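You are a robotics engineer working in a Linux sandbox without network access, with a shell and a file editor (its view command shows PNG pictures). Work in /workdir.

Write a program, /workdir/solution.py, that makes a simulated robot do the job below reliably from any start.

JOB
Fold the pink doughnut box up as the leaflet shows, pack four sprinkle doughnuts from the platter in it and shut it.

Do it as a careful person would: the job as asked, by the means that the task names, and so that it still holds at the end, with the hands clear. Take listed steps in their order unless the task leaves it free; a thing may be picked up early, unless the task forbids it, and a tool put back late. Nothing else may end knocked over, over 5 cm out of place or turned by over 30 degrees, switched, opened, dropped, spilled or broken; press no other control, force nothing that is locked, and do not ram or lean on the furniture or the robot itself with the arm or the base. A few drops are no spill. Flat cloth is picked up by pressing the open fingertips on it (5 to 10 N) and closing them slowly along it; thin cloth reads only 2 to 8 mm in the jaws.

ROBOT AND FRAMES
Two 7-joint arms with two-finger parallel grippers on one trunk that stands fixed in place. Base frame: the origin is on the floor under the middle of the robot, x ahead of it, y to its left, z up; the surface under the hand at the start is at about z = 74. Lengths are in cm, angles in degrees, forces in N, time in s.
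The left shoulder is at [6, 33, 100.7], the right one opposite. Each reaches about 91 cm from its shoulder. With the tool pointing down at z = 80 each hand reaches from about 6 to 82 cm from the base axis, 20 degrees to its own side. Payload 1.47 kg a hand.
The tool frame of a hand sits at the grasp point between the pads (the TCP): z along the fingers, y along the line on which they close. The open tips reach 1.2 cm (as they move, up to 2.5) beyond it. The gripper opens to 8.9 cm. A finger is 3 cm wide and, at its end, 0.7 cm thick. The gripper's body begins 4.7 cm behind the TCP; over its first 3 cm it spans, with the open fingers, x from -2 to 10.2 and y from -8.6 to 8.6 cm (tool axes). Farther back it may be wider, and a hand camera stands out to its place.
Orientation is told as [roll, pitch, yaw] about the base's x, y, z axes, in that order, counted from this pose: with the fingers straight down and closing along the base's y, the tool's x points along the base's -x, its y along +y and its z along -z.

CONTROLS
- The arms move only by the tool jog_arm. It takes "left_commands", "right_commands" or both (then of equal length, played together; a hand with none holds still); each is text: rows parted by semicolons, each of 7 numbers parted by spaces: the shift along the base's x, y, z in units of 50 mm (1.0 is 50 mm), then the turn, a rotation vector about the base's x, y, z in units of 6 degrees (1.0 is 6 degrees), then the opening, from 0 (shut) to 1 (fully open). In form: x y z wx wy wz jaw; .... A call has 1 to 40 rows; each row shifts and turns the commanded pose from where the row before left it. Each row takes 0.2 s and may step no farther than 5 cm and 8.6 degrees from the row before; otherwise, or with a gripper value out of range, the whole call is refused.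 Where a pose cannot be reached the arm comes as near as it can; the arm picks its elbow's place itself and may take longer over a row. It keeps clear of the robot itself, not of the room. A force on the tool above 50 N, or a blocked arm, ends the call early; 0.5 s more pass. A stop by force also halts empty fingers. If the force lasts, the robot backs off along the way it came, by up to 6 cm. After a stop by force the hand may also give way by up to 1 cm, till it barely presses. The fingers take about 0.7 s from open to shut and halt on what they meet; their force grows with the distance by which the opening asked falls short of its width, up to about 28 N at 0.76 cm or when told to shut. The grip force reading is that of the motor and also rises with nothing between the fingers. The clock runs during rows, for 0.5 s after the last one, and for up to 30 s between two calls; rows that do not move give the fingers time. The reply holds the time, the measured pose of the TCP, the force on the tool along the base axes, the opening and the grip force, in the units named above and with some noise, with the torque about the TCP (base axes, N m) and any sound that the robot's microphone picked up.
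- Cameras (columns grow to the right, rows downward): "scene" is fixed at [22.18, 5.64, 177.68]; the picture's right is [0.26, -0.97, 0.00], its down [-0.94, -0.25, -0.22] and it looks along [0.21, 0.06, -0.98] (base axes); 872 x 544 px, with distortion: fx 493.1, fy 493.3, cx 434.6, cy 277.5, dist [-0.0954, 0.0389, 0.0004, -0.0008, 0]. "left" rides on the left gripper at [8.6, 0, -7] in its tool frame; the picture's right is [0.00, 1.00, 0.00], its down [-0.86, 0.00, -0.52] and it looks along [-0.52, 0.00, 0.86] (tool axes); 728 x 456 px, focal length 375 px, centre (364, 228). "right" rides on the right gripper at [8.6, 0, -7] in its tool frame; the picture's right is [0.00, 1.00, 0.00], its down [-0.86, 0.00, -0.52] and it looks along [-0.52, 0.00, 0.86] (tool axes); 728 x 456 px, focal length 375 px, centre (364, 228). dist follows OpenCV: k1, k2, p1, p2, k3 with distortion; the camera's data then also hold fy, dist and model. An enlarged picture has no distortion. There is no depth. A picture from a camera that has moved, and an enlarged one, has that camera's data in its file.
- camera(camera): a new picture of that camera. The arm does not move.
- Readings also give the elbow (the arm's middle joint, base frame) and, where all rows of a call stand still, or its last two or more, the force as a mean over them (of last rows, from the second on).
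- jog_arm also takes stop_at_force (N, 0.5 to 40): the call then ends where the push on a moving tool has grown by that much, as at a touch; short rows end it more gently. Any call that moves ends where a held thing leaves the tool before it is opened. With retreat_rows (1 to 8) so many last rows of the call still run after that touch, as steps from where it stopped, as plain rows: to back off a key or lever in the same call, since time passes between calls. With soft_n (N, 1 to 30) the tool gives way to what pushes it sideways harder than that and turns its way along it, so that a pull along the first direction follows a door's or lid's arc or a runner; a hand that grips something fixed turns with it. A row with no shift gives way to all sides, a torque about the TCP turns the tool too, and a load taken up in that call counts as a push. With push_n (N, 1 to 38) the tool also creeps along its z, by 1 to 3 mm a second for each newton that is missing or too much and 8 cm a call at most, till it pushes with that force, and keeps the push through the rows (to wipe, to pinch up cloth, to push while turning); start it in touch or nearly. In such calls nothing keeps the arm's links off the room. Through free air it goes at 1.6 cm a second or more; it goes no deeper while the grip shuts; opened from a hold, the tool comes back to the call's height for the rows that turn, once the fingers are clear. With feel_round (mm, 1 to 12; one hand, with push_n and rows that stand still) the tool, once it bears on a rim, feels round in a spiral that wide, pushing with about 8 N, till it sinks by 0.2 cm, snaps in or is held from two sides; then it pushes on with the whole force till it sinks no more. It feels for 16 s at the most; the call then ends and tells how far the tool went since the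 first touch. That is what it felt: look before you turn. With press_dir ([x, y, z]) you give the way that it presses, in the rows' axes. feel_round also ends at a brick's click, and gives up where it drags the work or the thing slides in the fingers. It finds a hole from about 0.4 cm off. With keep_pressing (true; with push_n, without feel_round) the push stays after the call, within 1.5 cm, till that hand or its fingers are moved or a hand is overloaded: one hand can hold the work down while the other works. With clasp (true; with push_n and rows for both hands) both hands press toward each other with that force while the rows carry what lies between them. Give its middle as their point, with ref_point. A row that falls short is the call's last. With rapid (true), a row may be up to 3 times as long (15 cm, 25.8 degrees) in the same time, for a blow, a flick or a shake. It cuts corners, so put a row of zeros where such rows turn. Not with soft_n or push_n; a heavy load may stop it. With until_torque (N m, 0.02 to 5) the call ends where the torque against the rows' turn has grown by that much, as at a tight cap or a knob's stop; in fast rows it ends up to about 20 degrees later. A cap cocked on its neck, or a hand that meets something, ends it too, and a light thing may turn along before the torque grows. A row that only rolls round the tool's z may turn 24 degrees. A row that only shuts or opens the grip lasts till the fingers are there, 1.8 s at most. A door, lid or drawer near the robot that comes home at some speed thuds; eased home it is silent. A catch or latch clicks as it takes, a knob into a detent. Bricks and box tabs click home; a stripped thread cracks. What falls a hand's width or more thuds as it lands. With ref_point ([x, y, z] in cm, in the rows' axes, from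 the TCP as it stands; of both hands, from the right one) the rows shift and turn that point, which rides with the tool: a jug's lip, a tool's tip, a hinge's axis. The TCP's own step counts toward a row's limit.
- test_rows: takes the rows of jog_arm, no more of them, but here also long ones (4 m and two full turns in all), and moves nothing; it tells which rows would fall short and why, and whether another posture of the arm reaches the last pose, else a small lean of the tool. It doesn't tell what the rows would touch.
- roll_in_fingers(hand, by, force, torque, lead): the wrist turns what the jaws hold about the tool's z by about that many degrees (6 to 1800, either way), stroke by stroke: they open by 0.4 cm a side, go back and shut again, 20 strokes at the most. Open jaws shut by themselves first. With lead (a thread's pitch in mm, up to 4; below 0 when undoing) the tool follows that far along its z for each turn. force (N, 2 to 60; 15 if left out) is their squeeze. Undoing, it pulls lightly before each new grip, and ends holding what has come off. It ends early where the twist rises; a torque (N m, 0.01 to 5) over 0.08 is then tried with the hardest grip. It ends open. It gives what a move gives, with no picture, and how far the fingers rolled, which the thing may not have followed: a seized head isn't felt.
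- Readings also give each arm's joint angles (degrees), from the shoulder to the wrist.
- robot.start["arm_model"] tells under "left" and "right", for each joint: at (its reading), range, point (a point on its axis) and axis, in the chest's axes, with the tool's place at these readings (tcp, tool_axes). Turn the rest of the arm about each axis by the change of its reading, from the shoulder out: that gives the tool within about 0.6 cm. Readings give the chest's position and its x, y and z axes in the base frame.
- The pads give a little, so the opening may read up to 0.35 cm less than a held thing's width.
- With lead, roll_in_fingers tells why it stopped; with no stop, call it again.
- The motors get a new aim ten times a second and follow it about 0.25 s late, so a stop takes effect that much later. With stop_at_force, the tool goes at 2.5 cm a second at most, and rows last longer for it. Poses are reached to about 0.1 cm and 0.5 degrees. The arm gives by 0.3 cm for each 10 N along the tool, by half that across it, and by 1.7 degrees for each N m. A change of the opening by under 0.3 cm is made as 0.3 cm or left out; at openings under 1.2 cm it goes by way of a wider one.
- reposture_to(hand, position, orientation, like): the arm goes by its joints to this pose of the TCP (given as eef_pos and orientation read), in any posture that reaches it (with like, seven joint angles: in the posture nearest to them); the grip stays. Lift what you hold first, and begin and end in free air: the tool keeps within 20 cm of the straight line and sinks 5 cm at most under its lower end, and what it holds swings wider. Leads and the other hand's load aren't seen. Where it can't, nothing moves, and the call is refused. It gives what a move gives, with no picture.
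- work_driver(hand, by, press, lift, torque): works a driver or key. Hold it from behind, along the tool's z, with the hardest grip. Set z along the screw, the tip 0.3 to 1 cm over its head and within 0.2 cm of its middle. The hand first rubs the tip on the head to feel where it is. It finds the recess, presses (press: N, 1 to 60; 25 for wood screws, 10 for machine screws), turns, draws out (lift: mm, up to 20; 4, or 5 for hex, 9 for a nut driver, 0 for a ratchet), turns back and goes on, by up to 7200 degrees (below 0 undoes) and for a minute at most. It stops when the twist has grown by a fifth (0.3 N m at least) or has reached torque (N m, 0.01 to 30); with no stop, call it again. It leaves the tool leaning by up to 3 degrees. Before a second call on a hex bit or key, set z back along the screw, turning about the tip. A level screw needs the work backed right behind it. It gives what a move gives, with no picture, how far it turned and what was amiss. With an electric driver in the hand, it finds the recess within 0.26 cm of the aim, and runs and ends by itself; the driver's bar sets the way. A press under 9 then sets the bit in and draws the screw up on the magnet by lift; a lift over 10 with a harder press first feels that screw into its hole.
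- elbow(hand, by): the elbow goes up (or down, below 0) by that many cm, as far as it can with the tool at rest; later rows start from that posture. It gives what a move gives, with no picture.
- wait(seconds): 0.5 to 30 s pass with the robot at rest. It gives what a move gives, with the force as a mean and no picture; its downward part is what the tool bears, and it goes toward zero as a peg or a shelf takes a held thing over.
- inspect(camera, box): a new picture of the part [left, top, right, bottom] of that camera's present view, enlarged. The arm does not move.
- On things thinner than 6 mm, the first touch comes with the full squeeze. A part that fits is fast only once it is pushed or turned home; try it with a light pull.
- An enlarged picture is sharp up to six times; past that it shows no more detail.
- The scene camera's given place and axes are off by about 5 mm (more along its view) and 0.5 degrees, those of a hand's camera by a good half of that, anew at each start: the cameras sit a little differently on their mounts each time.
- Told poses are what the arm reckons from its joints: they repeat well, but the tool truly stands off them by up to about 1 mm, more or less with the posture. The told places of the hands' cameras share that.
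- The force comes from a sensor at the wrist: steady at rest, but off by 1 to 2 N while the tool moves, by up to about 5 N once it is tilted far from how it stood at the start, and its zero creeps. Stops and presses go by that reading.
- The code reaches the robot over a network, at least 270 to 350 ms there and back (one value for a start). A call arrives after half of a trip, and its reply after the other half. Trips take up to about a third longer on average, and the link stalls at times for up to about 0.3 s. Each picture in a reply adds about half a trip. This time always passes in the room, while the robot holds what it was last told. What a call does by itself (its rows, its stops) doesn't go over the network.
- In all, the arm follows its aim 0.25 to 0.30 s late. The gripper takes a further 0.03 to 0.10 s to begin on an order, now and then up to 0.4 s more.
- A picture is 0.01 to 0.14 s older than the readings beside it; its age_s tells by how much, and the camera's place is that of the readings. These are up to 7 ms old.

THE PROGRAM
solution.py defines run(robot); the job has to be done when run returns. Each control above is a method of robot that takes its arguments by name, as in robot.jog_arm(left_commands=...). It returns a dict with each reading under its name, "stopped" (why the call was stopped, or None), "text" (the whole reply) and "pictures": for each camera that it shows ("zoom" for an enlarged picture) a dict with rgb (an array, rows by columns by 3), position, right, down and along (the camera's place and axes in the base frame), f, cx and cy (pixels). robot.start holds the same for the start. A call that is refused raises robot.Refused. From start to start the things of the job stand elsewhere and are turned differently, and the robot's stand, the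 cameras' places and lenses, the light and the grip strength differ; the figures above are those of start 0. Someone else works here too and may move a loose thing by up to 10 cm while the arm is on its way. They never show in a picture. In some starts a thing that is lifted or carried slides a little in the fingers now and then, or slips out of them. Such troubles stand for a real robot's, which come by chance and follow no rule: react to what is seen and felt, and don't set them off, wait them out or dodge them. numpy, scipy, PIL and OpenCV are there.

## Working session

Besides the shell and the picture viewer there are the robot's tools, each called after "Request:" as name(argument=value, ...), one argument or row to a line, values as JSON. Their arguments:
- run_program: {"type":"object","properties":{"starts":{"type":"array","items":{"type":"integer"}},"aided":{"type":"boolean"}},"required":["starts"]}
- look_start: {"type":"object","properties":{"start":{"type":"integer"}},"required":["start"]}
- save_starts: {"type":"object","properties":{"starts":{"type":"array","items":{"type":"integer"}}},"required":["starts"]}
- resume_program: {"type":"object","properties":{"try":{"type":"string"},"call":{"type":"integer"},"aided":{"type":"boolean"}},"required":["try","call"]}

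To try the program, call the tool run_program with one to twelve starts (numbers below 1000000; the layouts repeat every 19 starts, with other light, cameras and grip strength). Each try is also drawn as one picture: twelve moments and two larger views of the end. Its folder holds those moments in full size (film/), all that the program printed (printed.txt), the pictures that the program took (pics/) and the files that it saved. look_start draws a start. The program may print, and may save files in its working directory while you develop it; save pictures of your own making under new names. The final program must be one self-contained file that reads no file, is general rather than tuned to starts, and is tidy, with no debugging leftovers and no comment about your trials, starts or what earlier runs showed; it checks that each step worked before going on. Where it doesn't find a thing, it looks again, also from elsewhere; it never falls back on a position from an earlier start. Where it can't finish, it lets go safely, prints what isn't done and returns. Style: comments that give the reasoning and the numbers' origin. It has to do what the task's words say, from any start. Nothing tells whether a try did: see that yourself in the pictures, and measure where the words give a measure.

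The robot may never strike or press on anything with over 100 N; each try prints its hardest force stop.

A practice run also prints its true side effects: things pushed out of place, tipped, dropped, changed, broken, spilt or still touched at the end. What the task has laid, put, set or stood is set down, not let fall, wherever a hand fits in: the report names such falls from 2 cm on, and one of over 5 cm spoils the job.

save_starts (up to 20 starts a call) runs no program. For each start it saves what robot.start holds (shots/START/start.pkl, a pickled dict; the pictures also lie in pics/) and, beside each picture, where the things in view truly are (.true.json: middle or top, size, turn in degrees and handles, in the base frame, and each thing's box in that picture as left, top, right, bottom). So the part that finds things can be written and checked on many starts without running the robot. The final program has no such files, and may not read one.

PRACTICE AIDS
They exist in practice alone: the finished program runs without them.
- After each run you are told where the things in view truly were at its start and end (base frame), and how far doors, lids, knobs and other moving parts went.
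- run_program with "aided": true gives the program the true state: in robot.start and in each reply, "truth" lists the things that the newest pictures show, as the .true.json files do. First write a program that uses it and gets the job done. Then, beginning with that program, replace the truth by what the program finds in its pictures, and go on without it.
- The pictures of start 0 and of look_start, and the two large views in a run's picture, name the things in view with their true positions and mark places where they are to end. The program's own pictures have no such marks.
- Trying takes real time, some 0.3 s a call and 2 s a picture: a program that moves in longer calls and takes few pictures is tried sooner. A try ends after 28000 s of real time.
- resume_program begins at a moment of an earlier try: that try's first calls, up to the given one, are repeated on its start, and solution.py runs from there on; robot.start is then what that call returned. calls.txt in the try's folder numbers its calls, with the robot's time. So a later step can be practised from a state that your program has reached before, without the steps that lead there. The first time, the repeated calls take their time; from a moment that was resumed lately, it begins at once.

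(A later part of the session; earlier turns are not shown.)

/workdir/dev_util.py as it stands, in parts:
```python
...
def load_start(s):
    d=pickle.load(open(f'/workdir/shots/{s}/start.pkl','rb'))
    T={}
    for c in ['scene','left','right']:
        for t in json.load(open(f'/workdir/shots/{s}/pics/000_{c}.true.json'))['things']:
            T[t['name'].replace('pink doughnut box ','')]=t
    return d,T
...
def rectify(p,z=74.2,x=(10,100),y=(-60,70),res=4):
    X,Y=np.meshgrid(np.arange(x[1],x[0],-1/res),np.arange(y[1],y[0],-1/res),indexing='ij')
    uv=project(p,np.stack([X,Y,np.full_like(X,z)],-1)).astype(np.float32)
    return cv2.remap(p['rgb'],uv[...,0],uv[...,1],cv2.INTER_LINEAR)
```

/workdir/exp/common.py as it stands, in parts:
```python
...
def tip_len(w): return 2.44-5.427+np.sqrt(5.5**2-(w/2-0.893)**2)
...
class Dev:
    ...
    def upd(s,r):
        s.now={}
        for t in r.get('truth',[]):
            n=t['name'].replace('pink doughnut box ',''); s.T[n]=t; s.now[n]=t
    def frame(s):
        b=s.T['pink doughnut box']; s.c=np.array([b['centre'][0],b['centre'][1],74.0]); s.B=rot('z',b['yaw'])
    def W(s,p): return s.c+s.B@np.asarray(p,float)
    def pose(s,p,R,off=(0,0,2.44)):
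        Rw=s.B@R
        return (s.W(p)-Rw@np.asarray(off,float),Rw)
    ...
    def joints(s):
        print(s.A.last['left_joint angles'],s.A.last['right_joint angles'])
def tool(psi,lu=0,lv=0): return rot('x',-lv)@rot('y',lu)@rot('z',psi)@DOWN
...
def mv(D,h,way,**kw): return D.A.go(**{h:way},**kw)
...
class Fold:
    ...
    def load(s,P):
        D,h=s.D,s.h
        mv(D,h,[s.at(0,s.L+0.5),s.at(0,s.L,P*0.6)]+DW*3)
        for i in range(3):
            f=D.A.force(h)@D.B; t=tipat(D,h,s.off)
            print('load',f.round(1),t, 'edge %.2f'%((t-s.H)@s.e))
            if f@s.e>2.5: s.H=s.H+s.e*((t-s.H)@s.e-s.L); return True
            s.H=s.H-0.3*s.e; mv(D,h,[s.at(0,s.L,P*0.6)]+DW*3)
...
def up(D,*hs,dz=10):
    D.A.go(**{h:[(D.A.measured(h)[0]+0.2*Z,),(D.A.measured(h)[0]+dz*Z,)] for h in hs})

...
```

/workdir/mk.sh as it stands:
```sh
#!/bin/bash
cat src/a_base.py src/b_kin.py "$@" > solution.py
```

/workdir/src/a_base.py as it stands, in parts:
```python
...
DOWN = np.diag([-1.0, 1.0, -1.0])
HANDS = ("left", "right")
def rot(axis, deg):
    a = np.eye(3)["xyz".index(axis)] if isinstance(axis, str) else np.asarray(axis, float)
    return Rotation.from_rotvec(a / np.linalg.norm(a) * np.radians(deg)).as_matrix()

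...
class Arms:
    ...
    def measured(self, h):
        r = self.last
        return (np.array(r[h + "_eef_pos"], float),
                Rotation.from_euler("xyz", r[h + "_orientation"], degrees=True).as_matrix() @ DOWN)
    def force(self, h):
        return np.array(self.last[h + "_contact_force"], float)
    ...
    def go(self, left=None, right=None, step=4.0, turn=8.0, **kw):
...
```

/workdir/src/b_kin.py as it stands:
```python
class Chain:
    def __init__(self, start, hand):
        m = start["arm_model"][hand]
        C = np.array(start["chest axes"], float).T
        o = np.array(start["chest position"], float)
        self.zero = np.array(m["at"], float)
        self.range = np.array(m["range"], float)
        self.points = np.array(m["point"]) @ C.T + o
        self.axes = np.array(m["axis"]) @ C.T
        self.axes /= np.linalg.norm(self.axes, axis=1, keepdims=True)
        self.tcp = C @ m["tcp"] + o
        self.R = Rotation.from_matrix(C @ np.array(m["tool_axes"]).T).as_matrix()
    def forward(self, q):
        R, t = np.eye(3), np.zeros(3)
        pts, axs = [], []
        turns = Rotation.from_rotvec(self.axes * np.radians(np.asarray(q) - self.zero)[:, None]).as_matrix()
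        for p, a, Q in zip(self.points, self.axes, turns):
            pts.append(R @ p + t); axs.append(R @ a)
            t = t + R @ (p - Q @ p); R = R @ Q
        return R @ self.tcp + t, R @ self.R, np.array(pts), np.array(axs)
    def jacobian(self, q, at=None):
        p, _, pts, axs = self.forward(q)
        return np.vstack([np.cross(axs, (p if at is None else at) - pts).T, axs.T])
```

Request:
resume_program(
  try="047_start3",
  call=195,
  aided=true,
)

```text
start 3: the program ran to its end; ended at 471 s after 11 calls; force stops 1, the hardest at 50 N; side effects: none; picture: runs/048_start3/film.png
truly, at the start (base frame, cm): pink doughnut box middle [44.5, 15.9, 74.1], turned 9.0 degrees; sprinkle doughnut middle [40.2, -16.9, 75.7], turned -81.0 degrees; pink doughnut box inside top [44.5, 16.1, 74.3], turned 9.0 degrees; sprinkle doughnut middle [50.7, -20.0, 75.7], turned -11.0 degrees; sprinkle doughnut middle [43.9, -23.6, 75.7], turned 59.0 degrees; sprinkle doughnut middle [47.1, -13.1, 75.7], turned -151.0 degrees; pink doughnut box front wall middle [46.2, 5.3, 74.1], turned to -0.0 degrees (shut 90.0, open 0.0); pink doughnut box wall top middle [46.7, 2.5, 74.1], turned to -0.0 degrees (shut 90.0, open 0.0); pink doughnut box left side middle [34.5, 14.3, 74.1], turned to -0.0 degrees (shut 90.0, open 0.0); pink doughnut box right side middle [54.6, 17.5, 74.1], turned to -0.0 degrees (shut 90.0, open 0.0); pink doughnut box left front ear middle [36.1, 3.7, 74.1], turned to -0.0 degrees (shut 90.0, open 0.0); pink doughnut box right front ear middle [56.3, 6.9, 74.1], turned to -0.0 degrees (shut 90.0, open 0.0); pink doughnut box inner wall middle [47.1, -0.3, 74.1], turned to 0.0 degrees (shut 90.0, open 0.0); platter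 middle [45.5, -18.4, 74.9], turned -151.0 degrees; pink doughnut box back wall middle [42.9, 26.5, 74.1], turned to -0.0 degrees (shut 90.0, open 0.0); pink doughnut box left back ear middle [32.8, 24.9, 74.1], turned to 0.0 degrees (shut 90.0, open 0.0)
truly, at the end (base frame, cm): pink doughnut box middle [44.6, 7.2, 74.1], turned 9.0 degrees; sprinkle doughnut middle [47.0, -13.1, 75.8]; pink doughnut box inside top [44.6, 7.3, 74.3], turned 9.0 degrees; sprinkle doughnut middle [50.7, -19.9, 75.7], turned -11.0 degrees; sprinkle doughnut middle [43.9, -23.6, 75.7], turned 59.0 degrees; sprinkle doughnut middle [40.2, -16.8, 75.7], turned -81.0 degrees; pink doughnut box lid flap middle [40.2, 34.7, 81.9], turned to 68.7 degrees (shut 90.0, open 0.0); platter middle [45.5, -18.4, 74.9], turned -151.0 degrees; pink doughnut box wall top middle [45.9, -0.6, 79.2], turned to 92.6 degrees (shut 90.0, open 0.0); pink doughnut box lid middle [41.4, 27.3, 77.6], turned to 2.8 degrees (shut 90.0, open 0.0); pink doughnut box left lid wing middle [34.4, 25.9, 79.6], turned to 91.4 degrees (shut 90.0, open 0.0); pink doughnut box right lid wing middle [48.5, 28.2, 79.6], turned to 91.5 degrees (shut 90.0, open 0.0); pink doughnut box front wall middle [46.0, -0.9, 76.7], turned to 89.5 degrees (shut 90.0, open 0.0); pink doughnut box inner wall middle [45.8, -0.2, 76.7], turned to 86.6 degrees (shut 90.0, open 0.0); pink doughnut box back wall middle [42.9, 17.7, 74.8], turned to 14.0 degrees (shut 90.0, open 0.0); pink doughnut box left side middle [37.1, 5.9, 76.7], turned to 90.9 degrees (shut 90.0, open 0.0)
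truly, parts that move: pink doughnut box front wall turns from 90 (shut) to 0 (open) degrees: -0 at the start, -0 to 89.5 on the way, 89.5 at the end; pink doughnut box wall top turns from 90 (shut) to 0 (open) degrees: -0 at the start, -0 to 92.6 on the way, 92.6 at the end; pink doughnut box left side turns from 90 (shut) to 0 (open) degrees: -0 at the start, -0 to 90.9 on the way, 90.9 at the end; pink doughnut box right side turns from 90 (shut) to 0 (open) degrees: -0 at the start, -0 to 90.1 on the way, 90.1 at the end; pink doughnut box left front ear turns from 90 (shut) to 0 (open) degrees: -0 at the start, -0 to -0 on the way, -0 at the end; pink doughnut box right front ear turns from 90 (shut) to 0 (open) degrees: -0 at the start, -0 to -0 on the way, -0 at the end; pink doughnut box inner wall turns from 90 (shut) to 0 (open) degrees: 0 at the start, 0 to 86.6 on the way, 86.6 at the end; pink doughnut box back wall turns from 90 (shut) to 0 (open) degrees: -0 at the start, -0.2 to 46.3 on the way, 14 at the end
[([40.2, -16.9, 75.7], [4.7, 4.9, 2.2]), ([50.7, -20.0, 75.7], [4.9, 4.7, 2.3]), ([43.9, -23.6, 75.7], [4.8, 4.8, 2.3]), ([47.1, -13.1, 75.7], [4.8, 4.8, 2.3])]
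-106.79837178130532
down 6.24 0.7 [-0.7 -1.5  2.3] [[40.2, -16.9, 75.7], [50.7, -20.0, 75.7], [43.9, -23.6, 75.7], [47.1, -13.1, 75.7]] ['stopped in row 14 (right hand): the force on the tool passed its limit at 50 N (the readings are from after the stop); the commanded pose is now the measured one']
5.6 5.64 0.2 [0.1 0.1 0.2] [[40.2, -16.8, 75.7], [50.7, -19.9, 75.7], [43.9, -23.6, 75.7], [47.1, -13.1, 75.7]] []
5.2 5.2 0.0 [ 0.1 -0.2  0. ] [[40.2, -16.8, 75.7], [50.7, -19.9, 75.7], [43.9, -23.6, 75.7], [47.1, -13.1, 75.7]] []
4.9 4.91 0.2 [ 0.2  0.1 -0.6] [[40.2, -16.8, 75.7], [50.7, -19.9, 75.7], [43.9, -23.6, 75.7], [46.9, -13.1, 75.9]] []
4.6 4.45 0.2 [ 0.   0.4 -0.2] [[40.2, -16.8, 75.7], [50.7, -19.9, 75.7], [43.9, -23.6, 75.7], [47.0, -13.1, 75.8]] []
up 4.45 0.1 [ 0.   0.  -0.4] [[46.9, -13.1, 79.7], [50.7, -19.9, 75.7], [43.9, -23.6, 75.7], [40.2, -16.8, 75.7]] []
down 4.45 0.2 [ 0.1  0.3 -0.2] [[47.0, -13.1, 75.8], [50.7, -19.9, 75.7], [43.9, -23.6, 75.7], [40.2, -16.8, 75.7]] []
rel 6.24 0.0 [-0.1  0.   0. ] [[47.0, -13.1, 75.8], [50.7, -19.9, 75.7], [43.9, -23.6, 75.7], [40.2, -16.8, 75.7]] []
```

```bash
cd /workdir && ls runs/048_start3/pics && python - <<'E'
from PIL import Image
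import glob
fs=sorted(glob.glob('runs/048_start3/pics/*right.png'))[-2:]
ims=[Image.open(f) for f in fs]
o=Image.new('RGB',(728*2,456))
for i,m in enumerate(ims): o.paste(m,(728*i,0))
o.save('v/t.png')
import json
for f in fs: print(json.load(open(f[:-4]+'.json')))
E
```

```text
255_right.json
255_right.png
260_right.json
260_right.png
{'position': [49.35, -5.07, 83.96], 'right': [0.9568, -0.291, 0.003], 'down': [-0.2484, -0.8109, 0.5299], 'along': [-0.1516, -0.5077, -0.8481], 'f': 374.6, 'cx': 364.0, 'cy': 228.0, 'age_s': 0.031}
{'position': [49.6, -4.83, 84.36], 'right': [0.9571, -0.29, 0.0037], 'down': [-0.2501, -0.8187, 0.5169], 'along': [-0.1469, -0.4956, -0.856], 'f': 374.6, 'cx': 364.0, 'cy': 228.0, 'age_s': 0.052}
```

View /workdir/v/t.png

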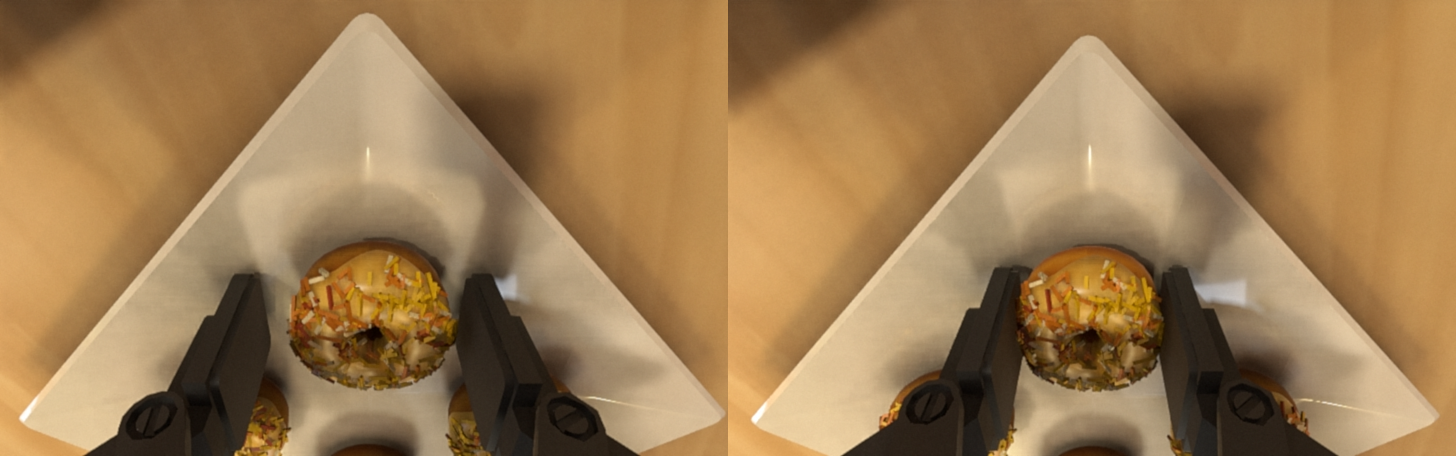

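```bash
cd /workdir && cat > exp/e27.py <<'E'
def dn(D): return [t for t in D.A.last['truth'] if t['name']=='sprinkle doughnut']
def run(robot):
    D=Dev(robot); A=D.A; h='right'
    up(D,h,dz=8)
    pc=np.array([45.5,-18.4])
    for c,ws in (((47.1,-13.1),(5.4,5.05,4.7)),((50.7,-20),(5.2,4.85,4.5)),((43.9,-23.6),(5.3,4.95,4.6,4.25,3.9))):
        c=np.array(c); d=c-pc
        psi=(np.degrees(np.arctan2(d[1],d[0]))+20)%180-200
        R=rot('z',psi)@DOWN; print(psi)
        def P(c,z,w,R=R): return (np.array([c[0],c[1],z+tip_len(w)]),R,w/8.88)
        def sh(t):
            q=min(dn(D),key=lambda t:np.hypot(*(np.array(t['centre'][:2])-c)))
            print(t,A.last['right_gripper_width'],A.last['right_finger_force'],A.force(h).round(1),q['centre'],q['size'],q.get('yaw'),q.get('tilt'),[l[:60] for l in A.last['text'].split('\n') if not l.startswith(('clock','stops so','left_','right_','chest','left joints allow','right joints allow'))])
            return q
        mv(D,h,[P(c,86,6.0),P(c,78,6.0)]); mv(D,h,[P(c,75.2,6.0)]+DW,step=0.6); sh('down')
        for w in ws:
            mv(D,h,[P(c,75.2,w)]+DW*3); sh(w)
        mv(D,h,[P(c,79,w)]+DW*3,step=1); sh('up')
        mv(D,h,[P(c,75.2,w)]+DW*3,step=.6)
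        mv(D,h,[P(c,75.2,6.0)]+DW*3+[P(c,86,6.0)]); q=sh('rel')
    print(q)
E
./mk.sh exp/common.py exp/e27.py
```

```text
(no output)
```

Request:
resume_program(
  try="047_start3",
  call=195,
  aided=true,
)

```text
start 3: the program crashed; ended at 461 s after 4 calls; force stops 0; side effects: takeaway plate is still touched; takeaway doughnut is still touched; picture: runs/049_start3/film.png
truly, at the start (base frame, cm): pink doughnut box middle [44.5, 15.9, 74.1], turned 9.0 degrees; sprinkle doughnut middle [40.2, -16.9, 75.7], turned -81.0 degrees; pink doughnut box inside top [44.5, 16.1, 74.3], turned 9.0 degrees; sprinkle doughnut middle [50.7, -20.0, 75.7], turned -11.0 degrees; sprinkle doughnut middle [43.9, -23.6, 75.7], turned 59.0 degrees; sprinkle doughnut middle [47.1, -13.1, 75.7], turned -151.0 degrees; pink doughnut box front wall middle [46.2, 5.3, 74.1], turned to -0.0 degrees (shut 90.0, open 0.0); pink doughnut box wall top middle [46.7, 2.5, 74.1], turned to -0.0 degrees (shut 90.0, open 0.0); pink doughnut box left side middle [34.5, 14.3, 74.1], turned to -0.0 degrees (shut 90.0, open 0.0); pink doughnut box right side middle [54.6, 17.5, 74.1], turned to -0.0 degrees (shut 90.0, open 0.0); pink doughnut box left front ear middle [36.1, 3.7, 74.1], turned to -0.0 degrees (shut 90.0, open 0.0); pink doughnut box right front ear middle [56.3, 6.9, 74.1], turned to -0.0 degrees (shut 90.0, open 0.0); pink doughnut box inner wall middle [47.1, -0.3, 74.1], turned to 0.0 degrees (shut 90.0, open 0.0); platter middle [45.5, -18.4, 74.9], turned -151.0 degrees; pink doughnut box back wall middle [42.9, 26.5, 74.1], turned to -0.0 degrees (shut 90.0, open 0.0); pink doughnut box left back ear middle [32.8, 24.9, 74.1], turned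 to 0.0 degrees (shut 90.0, open 0.0)
truly, at the end (base frame, cm): pink doughnut box middle [44.6, 7.2, 74.1], turned 9.0 degrees; sprinkle doughnut middle [40.2, -16.9, 75.7], turned -81.0 degrees; pink doughnut box inside top [44.6, 7.3, 74.3], turned 9.0 degrees; sprinkle doughnut middle [50.7, -20.0, 75.7], turned -11.0 degrees; sprinkle doughnut middle [43.9, -23.6, 75.7], turned 59.0 degrees; sprinkle doughnut middle [47.1, -13.1, 75.8]; platter middle [45.5, -18.4, 74.9], turned -151.0 degrees; pink doughnut box lid flap middle [40.2, 34.7, 81.9], turned to 68.7 degrees (shut 90.0, open 0.0); pink doughnut box front wall middle [46.0, -0.9, 76.7], turned to 89.5 degrees (shut 90.0, open 0.0); pink doughnut box wall top middle [45.9, -0.6, 79.2], turned to 92.6 degrees (shut 90.0, open 0.0); pink doughnut box inner wall middle [45.8, -0.2, 76.7], turned to 86.6 degrees (shut 90.0, open 0.0); pink doughnut box lid middle [41.4, 27.3, 77.6], turned to 2.8 degrees (shut 90.0, open 0.0); pink doughnut box left lid wing middle [34.4, 25.9, 79.6], turned to 91.4 degrees (shut 90.0, open 0.0); pink doughnut box right lid wing middle [48.5, 28.2, 79.6], turned to 91.5 degrees (shut 90.0, open 0.0); pink doughnut box left side middle [37.1, 5.9, 76.7], turned to 90.9 degrees (shut 90.0, open 0.0); pink doughnut box right side middle [52.2, 8.4, 76.7], turned to 90.1 degrees (shut 90.0, open 0.0)
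truly, parts that move: pink doughnut box front wall turns from 90 (shut) to 0 (open) degrees: -0 at the start, -0 to 89.5 on the way, 89.5 at the end; pink doughnut box wall top turns from 90 (shut) to 0 (open) degrees: -0 at the start, -0 to 92.6 on the way, 92.6 at the end; pink doughnut box left side turns from 90 (shut) to 0 (open) degrees: -0 at the start, -0 to 90.9 on the way, 90.9 at the end; pink doughnut box right side turns from 90 (shut) to 0 (open) degrees: -0 at the start, -0 to 90.1 on the way, 90.1 at the end; pink doughnut box left front ear turns from 90 (shut) to 0 (open) degrees: -0 at the start, -0 to -0 on the way, -0 at the end; pink doughnut box right front ear turns from 90 (shut) to 0 (open) degrees: -0 at the start, -0 to 89.6 on the way, 89.6 at the end; pink doughnut box inner wall turns from 90 (shut) to 0 (open) degrees: 0 at the start, 0 to 86.6 on the way, 86.6 at the end; pink doughnut box back wall turns from 90 (shut) to 0 (open) degrees: -0 at the start, -0 to 14 on the way, 14 at the end
-106.79837178130532
down 5.49 2.5 [-2.8 -1.3 12.4] [47.1, -13.1, 75.7] [4.8, 4.8, 2.3] -151.0 0 []
Traceback (most recent call last):
  File "solution.py", line 234, in run
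    mv(D,h,[P(c,75.2,w)]+DW*3); sh(w)
                                ~~^^^
  File "solution.py", line 230, in sh
    print(t,A.last['right_gripper_width'],A.last['right_finger_force'],A.force(h).round(1),q['centre'],q['size'],q.get('yaw'),q.get('tilt'),[l[:60] for l in A.last['text'].split('\n') if not l.startswith(('clock','stops so','left_','right_','chest','left joints allow','right joints allow'))])
                                                                                                       ~^^^^^^^^
KeyError: 'size'
```

```bash
cd /workdir && python - <<'E'
s=open('exp/e27.py').read()
s=s.replace("q['centre'],q['size'],q.get('yaw'),q.get('tilt')","q['centre'],q.get('size'),round(A.measured(h)[0][2]-tip_len(A.last['right_gripper_width']),2)")
s=s.replace("mv(D,h,[P(c,86,6.0),P(c,78,6.0)]); mv(D,h,[P(c,75.2,6.0)]+DW,step=0.6); sh('down')","mv(D,h,[P(c,86,5.8),P(c,77.5,5.8)],step=2.5); mv(D,h,[P(c,74.9,5.8)],step=0.3,stop_at_force=2); sh('down'); z=A.aim[h][0][2]-tip_len(5.8)+0.1")
s=s.replace("P(c,75.2,","P(c,z,")
open('exp/e27.py','w').write(s)
E
./mk.sh exp/common.py exp/e27.py
```

```text
(no output)
```

Request:
resume_program(
  try="047_start3",
  call=195,
  aided=true,
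)

```text
start 3: the program ran to its end; ended at 516 s after 27 calls; force stops 0; side effects: none; picture: runs/050_start3/film.png
truly, at the start (base frame, cm): pink doughnut box middle [44.5, 15.9, 74.1], turned 9.0 degrees; sprinkle doughnut middle [40.2, -16.9, 75.7], turned -81.0 degrees; pink doughnut box inside top [44.5, 16.1, 74.3], turned 9.0 degrees; sprinkle doughnut middle [50.7, -20.0, 75.7], turned -11.0 degrees; sprinkle doughnut middle [43.9, -23.6, 75.7], turned 59.0 degrees; sprinkle doughnut middle [47.1, -13.1, 75.7], turned -151.0 degrees; pink doughnut box front wall middle [46.2, 5.3, 74.1], turned to -0.0 degrees (shut 90.0, open 0.0); pink doughnut box wall top middle [46.7, 2.5, 74.1], turned to -0.0 degrees (shut 90.0, open 0.0); pink doughnut box left side middle [34.5, 14.3, 74.1], turned to -0.0 degrees (shut 90.0, open 0.0); pink doughnut box right side middle [54.6, 17.5, 74.1], turned to -0.0 degrees (shut 90.0, open 0.0); pink doughnut box left front ear middle [36.1, 3.7, 74.1], turned to -0.0 degrees (shut 90.0, open 0.0); pink doughnut box right front ear middle [56.3, 6.9, 74.1], turned to -0.0 degrees (shut 90.0, open 0.0); pink doughnut box inner wall middle [47.1, -0.3, 74.1], turned to 0.0 degrees (shut 90.0, open 0.0); platter middle [45.5, -18.4, 74.9], turned -151.0 degrees; pink doughnut box back wall middle [42.9, 26.5, 74.1], turned to -0.0 degrees (shut 90.0, open 0.0); pink doughnut box left back ear middle [32.8, 24.9, 74.1], turned to 0.0 degrees (shut 90.0, open 0.0)
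truly, at the end (base frame, cm): pink doughnut box middle [44.6, 7.2, 74.1], turned 9.0 degrees; sprinkle doughnut middle [46.9, -13.1, 75.8]; pink doughnut box inside top [44.6, 7.3, 74.3], turned 9.0 degrees; sprinkle doughnut middle [50.8, -20.0, 75.8]; sprinkle doughnut middle [43.9, -23.7, 75.8]; sprinkle doughnut middle [40.2, -16.9, 75.7], turned -81.0 degrees; pink doughnut box lid flap middle [40.2, 34.7, 81.9], turned to 68.7 degrees (shut 90.0, open 0.0); platter middle [45.5, -18.4, 74.9], turned -151.0 degrees; pink doughnut box lid middle [41.4, 27.3, 77.6], turned to 2.8 degrees (shut 90.0, open 0.0); pink doughnut box left lid wing middle [34.4, 25.9, 79.6], turned to 91.4 degrees (shut 90.0, open 0.0); pink doughnut box right lid wing middle [48.5, 28.2, 79.6], turned to 91.5 degrees (shut 90.0, open 0.0); pink doughnut box back wall middle [42.9, 17.7, 74.8], turned to 14.0 degrees (shut 90.0, open 0.0); pink doughnut box wall top middle [45.9, -0.6, 79.2], turned to 92.6 degrees (shut 90.0, open 0.0); pink doughnut box right back ear middle [48.1, 15.8, 76.7], turned to 86.7 degrees (shut 90.0, open 0.0); pink doughnut box left back ear middle [38.7, 14.3, 76.7], turned to 87.0 degrees (shut 90.0, open 0.0); pink doughnut box front wall middle [46.0, -0.9, 76.7], turned to 89.5 degrees (shut 90.0, open 0.0)
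truly, parts that move: pink doughnut box front wall turns from 90 (shut) to 0 (open) degrees: -0 at the start, -0 to 89.5 on the way, 89.5 at the end; pink doughnut box wall top turns from 90 (shut) to 0 (open) degrees: -0 at the start, -0 to 92.6 on the way, 92.6 at the end; pink doughnut box left side turns from 90 (shut) to 0 (open) degrees: -0 at the start, -0 to 90.9 on the way, 90.9 at the end; pink doughnut box right side turns from 90 (shut) to 0 (open) degrees: -0 at the start, -0 to 90.1 on the way, 90.1 at the end; pink doughnut box left front ear turns from 90 (shut) to 0 (open) degrees: -0 at the start, -0 to -0 on the way, -0 at the end; pink doughnut box right front ear turns from 90 (shut) to 0 (open) degrees: -0 at the start, -0 to 89.6 on the way, 89.6 at the end; pink doughnut box inner wall turns from 90 (shut) to 0 (open) degrees: 0 at the start, 0 to 86.6 on the way, 86.6 at the end; pink doughnut box back wall turns from 90 (shut) to 0 (open) degrees: -0 at the start, -0 to 14 on the way, 14 at the end
-106.79837178130532
down 5.8 0.1 [0.2 0.1 1. ] [47.1, -13.1, 75.7] [4.8, 4.8, 2.3] 75.06 ['stopped in row 8 (right hand): the force on the tool changed']
5.4 5.4 0.2 [-0.1  0.2  0. ] [47.1, -13.1, 75.7] [4.8, 4.8, 2.3] 75.16 []
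5.05 5.12 0.1 [-0.1  0.3 -0.2] [47.1, -13.1, 75.7] [4.8, 4.8, 2.3] 75.12 []
4.7 4.72 0.2 [ 0.   0.5 -0.2] [46.9, -13.1, 75.9] None 75.15 []
up 4.72 0.0 [-0.1  0.3 -0.5] [46.9, -13.1, 79.6] None 79.01 []
rel 6.01 0.0 [ 0.1 -0.1 -0.3] [46.9, -13.1, 75.8] None 86.0 []
-197.10272896905238
down 5.72 0.2 [-0.2  0.   1. ] [50.7, -20.0, 75.7] [4.9, 4.7, 2.3] 75.02 ['stopped in row 9 (right hand): the force on the tool changed']
5.2 5.2 0.0 [ 0.1  0.  -0.2] [50.7, -20.0, 75.7] [4.9, 4.7, 2.3] 75.13 []
4.85 4.8 0.0 [-0.2  0.1 -0.3] [50.7, -20.0, 75.7] [4.9, 4.7, 2.3] 75.17 []
4.5 4.52 0.3 [0.  0.3 0. ] [50.8, -20.0, 75.8] None 75.13 []
up 4.52 0.2 [-0.1  0.5 -0.6] [50.8, -20.0, 79.6] None 79.01 []
rel 6.04 0.0 [ 0.2  0.2 -0.2] [50.8, -20.0, 75.8] None 86.07 []
-107.10272896905238
down 5.72 0.0 [0.9 0.4 0.8] [50.8, -20.0, 75.8] None 75.01 ['stopped in row 9 (right hand): the force on the tool changed']
5.3 5.32 0.0 [-0.1  0.  -0.4] [50.8, -20.0, 75.8] None 75.14 []
4.95 4.91 0.1 [ 0.1  0.3 -0.2] [50.8, -20.0, 75.8] None 75.07 []
4.6 4.56 0.1 [ 0.   0.4 -0.7] [50.8, -20.0, 75.8] None 75.13 []
4.25 4.12 0.8 [ 0.   0.1 -0.3] [50.8, -20.0, 75.8] None 75.09 []
3.9 3.87 1.4 [-0.2  0.3 -0.4] [50.8, -20.0, 75.8] None 75.07 []
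up 3.87 1.4 [ 0.  -0.2 -0.2] [50.8, -20.0, 75.8] None 79.01 []
rel 5.95 0.1 [-0.2 -0.1 -0.5] [50.8, -20.0, 75.8] None 85.99 []
{'name': 'sprinkle doughnut', 'centre': [50.8, -20.0, 75.8], 'corners': [[48.2, -20.7, 76.1], [52.3, -21.9, 76.3], [52.9, -18.7, 76.3], [48.6, -18.4, 76.1]], 'top_z': 77.2}
```

```bash
cd /workdir
python - <<'E'
from dev_util import *
ims=[]
for s in range(19):
    d,T=load_start(s)
    p=d['pictures']['scene']
    im=rectify(p,74.1,(5,105),(-55,75),3)
    im=np.ascontiguousarray(im)
    cv2.putText(im,str(s),(5,25),0,0.9,(255,255,0),2)
    for x in (20,40,60,80): cv2.line(im,(0,(105-x)*3),(12,(105-x)*3),(0,255,0),2)
    cv2.line(im,(75*3,290),(75*3,300),(0,255,0),2)
    ims.append(im)
ims.append(np.zeros_like(im))
o=np.vstack([np.hstack(ims[i*5:i*5+5]) for i in range(4)])
Image.fromarray(o).save('v/t.png'); print(o.shape)
E
```

```text
(1200, 1950, 3)
```

View /workdir/v/t.png

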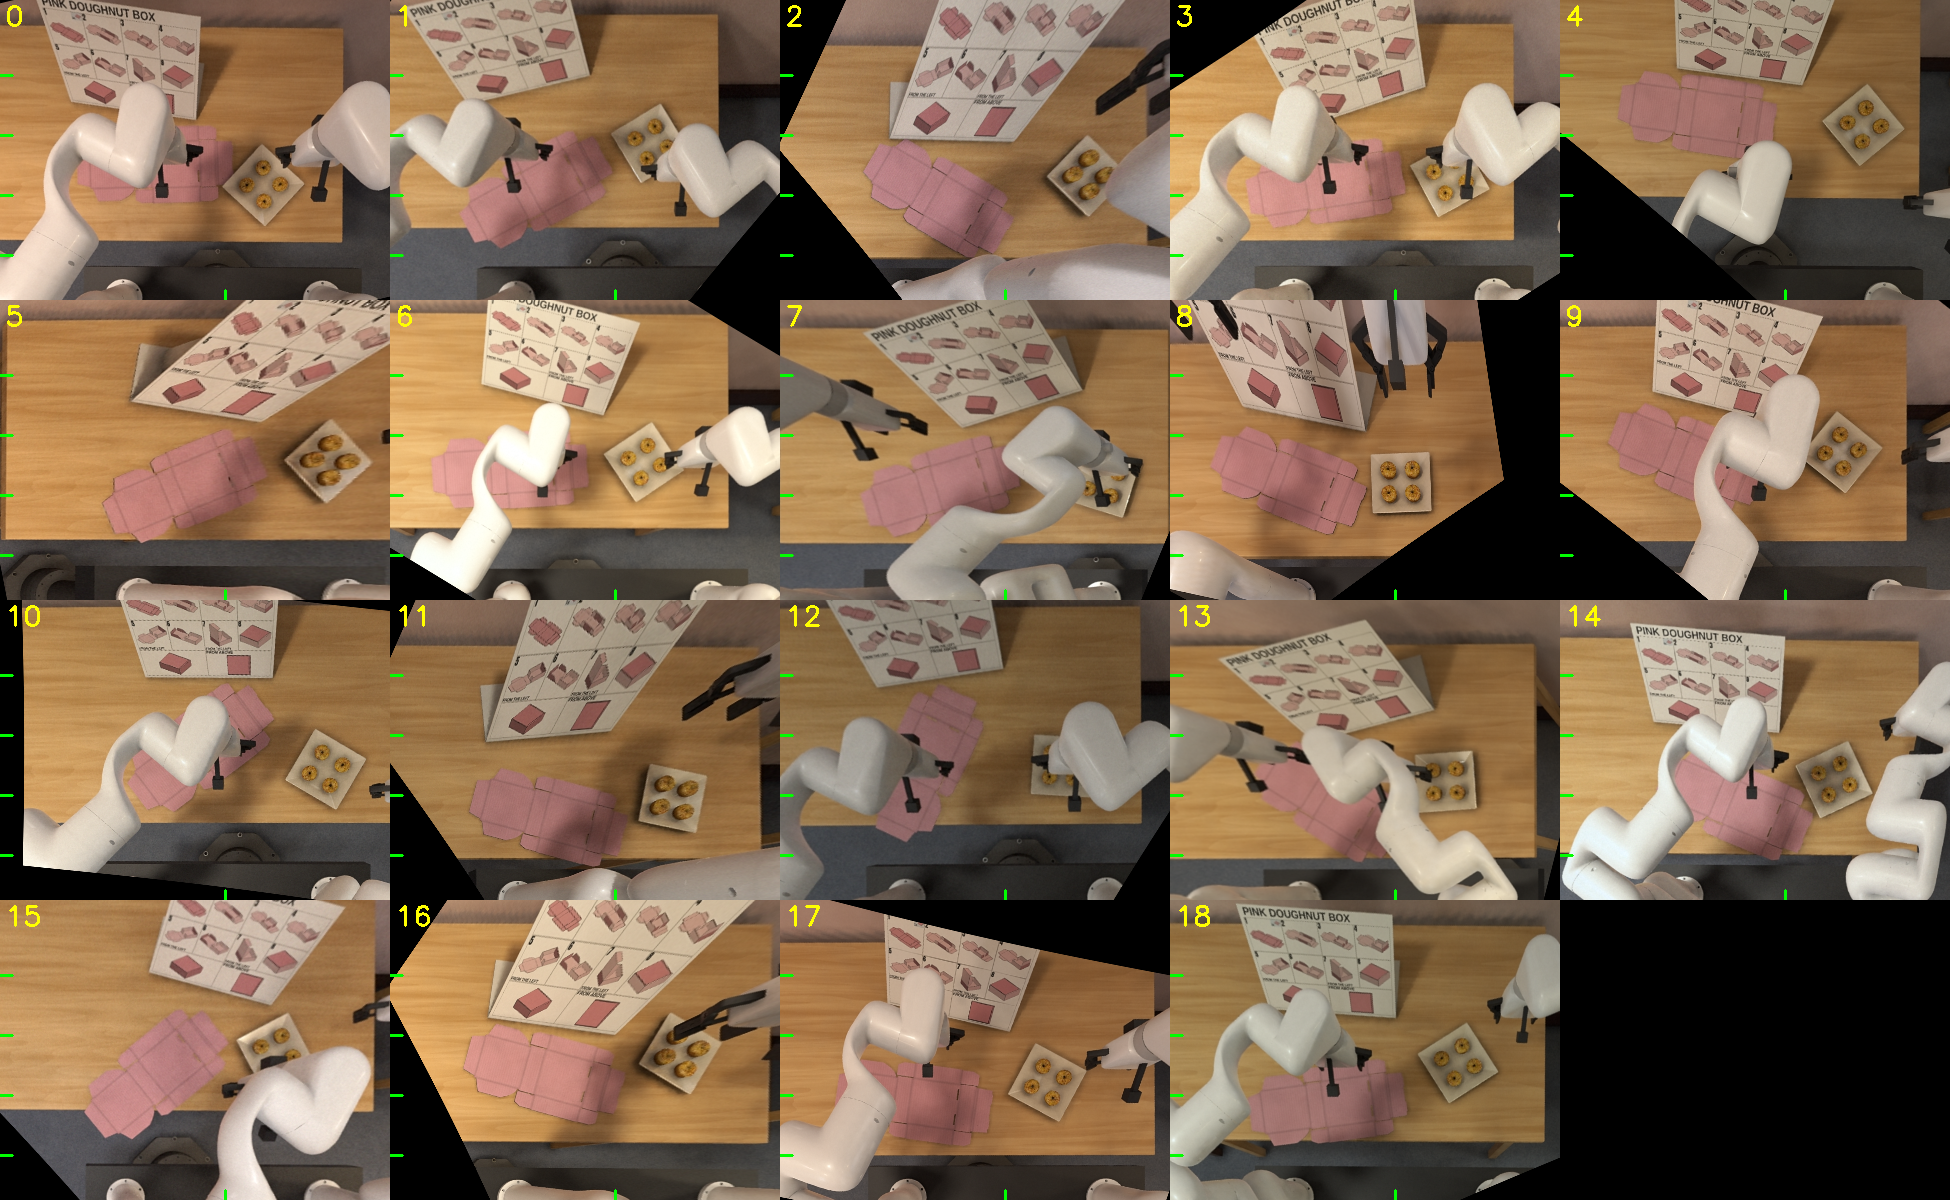

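```bash
cd /workdir && cat > exp/ik.py <<'E'
import pickle,sys
exec(open('/workdir/src/a_base.py').read()); exec(open('/workdir/src/b_kin.py').read()); exec(open('/workdir/exp/common.py').read())
st=pickle.load(open('/workdir/shots/3/start.pkl','rb'))
CH={h:Chain(st,h) for h in HANDS}
def ik(h,p,R,q0=None,it=80):
    C=CH[h]; q=C.zero.copy() if q0 is None else q0.copy()
    for i in range(it):
        a,Q,_,_=C.forward(q); e=np.r_[p-a,20*Rotation.from_matrix(R@Q.T).as_rotvec()]
        if np.abs(e).max()<0.02: break
        J=C.jacobian(q); J[3:]*=20
        e*=min(1,8/np.linalg.norm(e))
        q=np.clip(q+np.degrees(J.T@np.linalg.solve(J@J.T+4*np.eye(6),e)),C.range[:,0],C.range[:,1])
    return q,np.linalg.norm(e)
if __name__=='__main__':
    for h in HANDS:
        print(h,CH[h].range.tolist(),CH[h].zero); print(CH[h].points.round(1)); print(CH[h].axes.round(2), CH[h].tcp.round(1))
E
python exp/ik.py
```

```text
left [[-175.0, 175.0], [-116.0, 118.0], [-175.0, 175.0], [-3.0, 181.0], [-175.0, 175.0], [-95.0, 178.0], [-175.0, 175.0]] [  40.45   -6.88  -11.76  121.27   -1.52   65.4  -150.61]
[[  6.   33.  100.7]
 [  6.   33.  100.7]
 [  3.3  35.3 129.8]
 [  7.9  32.8 130.4]
 [ 37.9  16.1 123.2]
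 [ 37.9  16.1 123.2]
 [ 44.6  12.4 113.5]]
[[ 0.    0.   -1.  ]
 [ 0.65  0.76  0.  ]
 [ 0.09 -0.08 -0.99]
 [ 0.48  0.88 -0.02]
 [-0.79  0.45  0.42]
 [ 0.49  0.87 -0.  ]
 [-0.    0.    1.  ]] [44.6 12.3 98.6]
right [[-175.0, 175.0], [-116.0, 118.0], [-175.0, 175.0], [-3.0, 181.0], [-175.0, 175.0], [-95.0, 178.0], [-175.0, 175.0]] [  81.78  -26.8   -49.55  122.72  -20.74   76.3  -139.38]
[[  6.  -33.  100.7]
 [  6.  -33.  100.7]
 [  4.1 -46.1 126.8]
 [  8.5 -43.6 128.4]
 [ 36.9 -22.9 127.3]
 [ 36.9 -22.9 127.3]
 [ 42.6 -18.  117.6]]
[[ 0.    0.    1.  ]
 [-0.99  0.14  0.  ]
 [-0.06 -0.45  0.89]
 [-0.55  0.76  0.34]
 [ 0.74  0.63 -0.24]
 [-0.65  0.76 -0.  ]
 [ 0.   -0.   -1.  ]] [ 42.7 -18.  102.7]
```

```bash
cd /workdir
python - <<'E'
from dev_util import *
for s in range(19):
    d,T=load_start(s)
    print(s,*[np.round(d[k]).astype(int).tolist() for k in ('left_eef_pos','left_orientation','right_eef_pos','right_orientation','left_joint angles','right_joint angles')],np.round(d['chest position'],1),d['pictures']['left']['f'],d['pictures']['scene']['position'])
print(d.keys(), d['pictures']['scene'].keys(), d['pictures']['left'].keys())
E
```

```text
0 [44, 15, 104] [0, 0, 0] [43, -17, 106] [0, 0, 0] [40, -12, -13, 118, -3, 74, -152] [84, -26, -49, 116, -20, 82, -139] [ -0.    0.  100.7] 374.6 [ 22.18   5.64 177.68]
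1 [49, 21, 100] [0, 0, 0] [43, -16, 103] [0, 0, 0] [102, -32, -73, 117, -32, 76, -139] [83, -23, -50, 120, -18, 76, -140] [ -0.    0.  100.7] 374.6 [ 30.59  -5.64 181.  ]
2 [37, 11, 107] [0, 0, 0] [40, -24, 107] [0, 0, 0] [61, -21, -22, 120, -8, 80, -138] [76, -39, -43, 123, -26, 88, -139] [  0.    0.  100.7] 374.6 [ -1.45  73.08 140.93]
3 [45, 12, 99] [0, 0, 0] [43, -18, 103] [0, 0, 0] [40, -7, -12, 121, -2, 65, -151] [82, -27, -50, 123, -21, 76, -139] [ -0.    0.  100.7] 374.6 [ 19.72  -6.66 177.57]
4 [43, 16, 107] [0, 0, 0] [38, -26, 107] [0, 0, 0] [40, -13, -13, 113, -3, 80, -153] [74, -44, -41, 124, -27, 91, -139] [ -0.    0.  100.7] 374.6 [ 37.05  24.12 181.77]
5 [46, 7, 104] [0, 0, 0] [50, -30, 98] [0, 0, 0] [29, -1, 4, 106, 0, 75, -147] [86, -23, -73, 120, -24, 69, -157] [ -0.    0.  100.7] 374.6 [ 16.51 148.57 171.65]
6 [43, 26, 105] [0, 0, 0] [44, -14, 101] [0, 0, 0] [69, -32, -46, 122, -22, 81, -149] [61, -11, -31, 120, -6, 70, -148] [ -0.    0.  100.7] 374.6 [ 13.15  35.53 208.81]
7 [51, 3, 106] [0, 0, 0] [41, -49, 104] [0, 0, 0] [11, 14, 27, 86, -6, 81, -142] [-68, -23, 36, 123, 14, 76, 143] [  0.   -0.  100.7] 374.6 [ 15.46 -82.95 192.47]
8 [56, 32, 100] [0, 0, 0] [45, -9, 98] [0, 0, 0] [107, -36, -87, 104, -37, 80, -152] [25, -2, 6, 117, 0, 66, -149] [ -0.    0.  100.7] 374.6 [-11.45 -17.77 141.51]
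9 [42, 20, 106] [0, 0, 0] [42, -19, 108] [0, 0, 0] [38, -20, -15, 121, -5, 79, -155] [83, -30, -47, 116, -22, 86, -139] [  0.    0.  100.7] 374.6 [ 19.43  36.18 176.32]
10 [49, 1, 98] [0, 0, 0] [38, -40, 106] [0, 0, 0] [19, 14, 21, 98, -5, 69, -140] [-64, -39, 36, 128, 22, 86, 144] [  0.   -0.  100.7] 374.6 [ 33.    -7.59 179.04]
11 [46, 7, 99] [0, 0, 0] [54, -30, 98] [0, 0, 0] [27, 0, 7, 112, 0, 67, -146] [105, -31, -86, 110, -33, 75, -152] [ -0.    0.  100.7] 374.6 [  3.43  76.63 141.65]
12 [43, 17, 101] [0, 0, 0] [43, -18, 107] [0, 0, 0] [39, -14, -14, 124, -4, 70, -153] [83, -26, -48, 115, -20, 84, -140] [ -0.   -0.  100.7] 374.6 [ 29.2  -10.6  178.95]
13 [45, 10, 104] [0, 0, 0] [40, -23, 106] [0, 0, 0] [28, -5, 3, 109, 0, 75, -150] [76, -38, -44, 124, -26, 86, -139] [  0.   -0.  100.7] 374.6 [ 13.96 -93.99 215.53]
14 [38, 8, 108] [0, 0, 0] [50, -32, 99] [0, 0, 0] [38, -14, 0, 113, 0, 81, -143] [-84, -30, 72, 118, 30, 74, 157] [ -0.   -0.  100.7] 374.6 [  3.16   3.22 210.75]
15 [38, 9, 108] [0, 0, 0] [59, -29, 98] [0, 0, 0] [38, -14, -1, 114, 0, 80, -143] [-60, 37, 83, 100, -38, 78, -150] [  0.   -0.  100.7] 374.6 [ 31.02  42.14 177.66]
16 [45, 12, 99] [0, 0, 0] [40, -23, 108] [0, 0, 0] [32, -6, -3, 119, 0, 66, -151] [78, -37, -43, 120, -24, 89, -139] [ -0.    0.  100.7] 374.6 [ 15.58  80.92 141.79]
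17 [49, 25, 99] [0, 0, 0] [43, -18, 105] [0, 0, 0] [80, -15, -64, 120, -15, 68, -157] [83, -28, -49, 120, -22, 80, -139] [  0.   -0.  100.7] 374.6 [ 22.35  21.74 178.22]
18 [38, 11, 108] [0, 0, 0] [54, -35, 99] [0, 0, 0] [60, -19, -21, 116, -7, 82, -138] [99, -32, -85, 110, -33, 76, -157] [ -0.    0.  100.7] 374.6 [ -0.46 -10.99 210.46]
dict_keys(['stopped', 'text', 'clock', 'left_eef_pos', 'left_orientation', 'left_contact_force', 'left_wrist_torque', 'left_gripper_width', 'left_finger_force', 'left_joint angles', 'left_elbow', 'right_eef_pos', 'right_orientation', 'right_contact_force', 'right_wrist_torque', 'right_gripper_width', 'right_finger_force', 'right_joint angles', 'right_elbow', 'chest position', 'chest axes', 'pictures', 'arm_model']) dict_keys(['position', 'right', 'down', 'along', 'f', 'cx', 'cy', 'fy', 'dist', 'model', 'age_s', 'rgb']) dict_keys(['position', 'right', 'down', 'along', 'f', 'cx', 'cy', 'age_s', 'rgb'])
```

```bash
cd /workdir && cat > exp/pcommon.py <<'E'
import pickle
CAM=np.array([8.6,0,-7.0]); SHOTS=[]
def lookpose(h,cam,psi,tilt):
    R=rot('z',psi)@DOWN@rot('y',tilt)
    return (np.asarray(cam,float)-R@CAM,R)
def snap(D,h,tag):
    r=D.robot.camera(camera=h); D.upd(r)
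    SHOTS.append(dict(tag=tag,hand=h,pic=r['pictures'][h],truth=dict(D.T),now=dict(D.now),pose=(r[h+'_eef_pos'],r[h+'_orientation']),w=r[h+'_gripper_width']))
    pickle.dump(SHOTS,open('shots.pkl','wb'))
def pair(D,tag,H=28):
    A=D.A; yaw=np.degrees(np.arctan2(D.B[1,0],D.B[0,0]))
    A.go(left=[lookpose('left',D.W([0,20,H]),90+yaw,31)+(0,)]+DW*2,right=[lookpose('right',D.W([0,-4,H]),-90+yaw,31)+(0,)]+DW*2)
    snap(D,'left',tag); snap(D,'right',tag)
E
cat > exp/p1.py <<'E'
def run(robot):
    D=Dev(robot); A=D.A
    A.go(left=[([42,22,108],None,0)],right=[([42,-24,108],None,0)])
    for h,cam,psi in (('left',(50,38,119),90),('right',(50,-12,119),-90)):
        p,R=lookpose(h,cam,psi,31)
        r=robot.reposture_to(hand=h,position=p.tolist(),orientation=Rotation.from_matrix(R@DOWN).as_euler('xyz',degrees=True).tolist(),like=[0,-5,0,100,0,75,-90]); A.last=r; A.aim[h]=(p,R)
        print(h,r[h+'_joint angles'],r['stopped'],r['clock'],A.measured(h)[0].round(1),p.round(1))
    snap(D,'left','survey'); snap(D,'right','survey')
    A.go(right=[lookpose('right',(50,12,119),-90,31)]+DW*2); snap(D,'right','survey')
    D.frame()
    if abs(D.T['pink doughnut box']['yaw'])>10 or D.c[0]>52: return
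    pair(D,'flat')
    A.go(right=[D.pose([0,-28,20],tool(-90))])
    for psi,cam in ((90,(0,-6,25)),(180,(14,10,25)),(270,(0,24,25))):
        A.go(left=[lookpose('left',D.W(cam),psi,0)]+DW*2); snap(D,'left','cal')
    A.go(left=[D.pose([5,36,22],tool(90))])
    for psi,cam in ((-90,(0,14,25)),(-180,(14,0,25)),(-270,(0,-16,25))):
        A.go(right=[lookpose('right',D.W(cam),psi,0)]+DW*2); snap(D,'right','cal')
    D.joints()
E
./mk.sh exp/common.py exp/pcommon.py exp/p1.py
```

```text
(no output)
```

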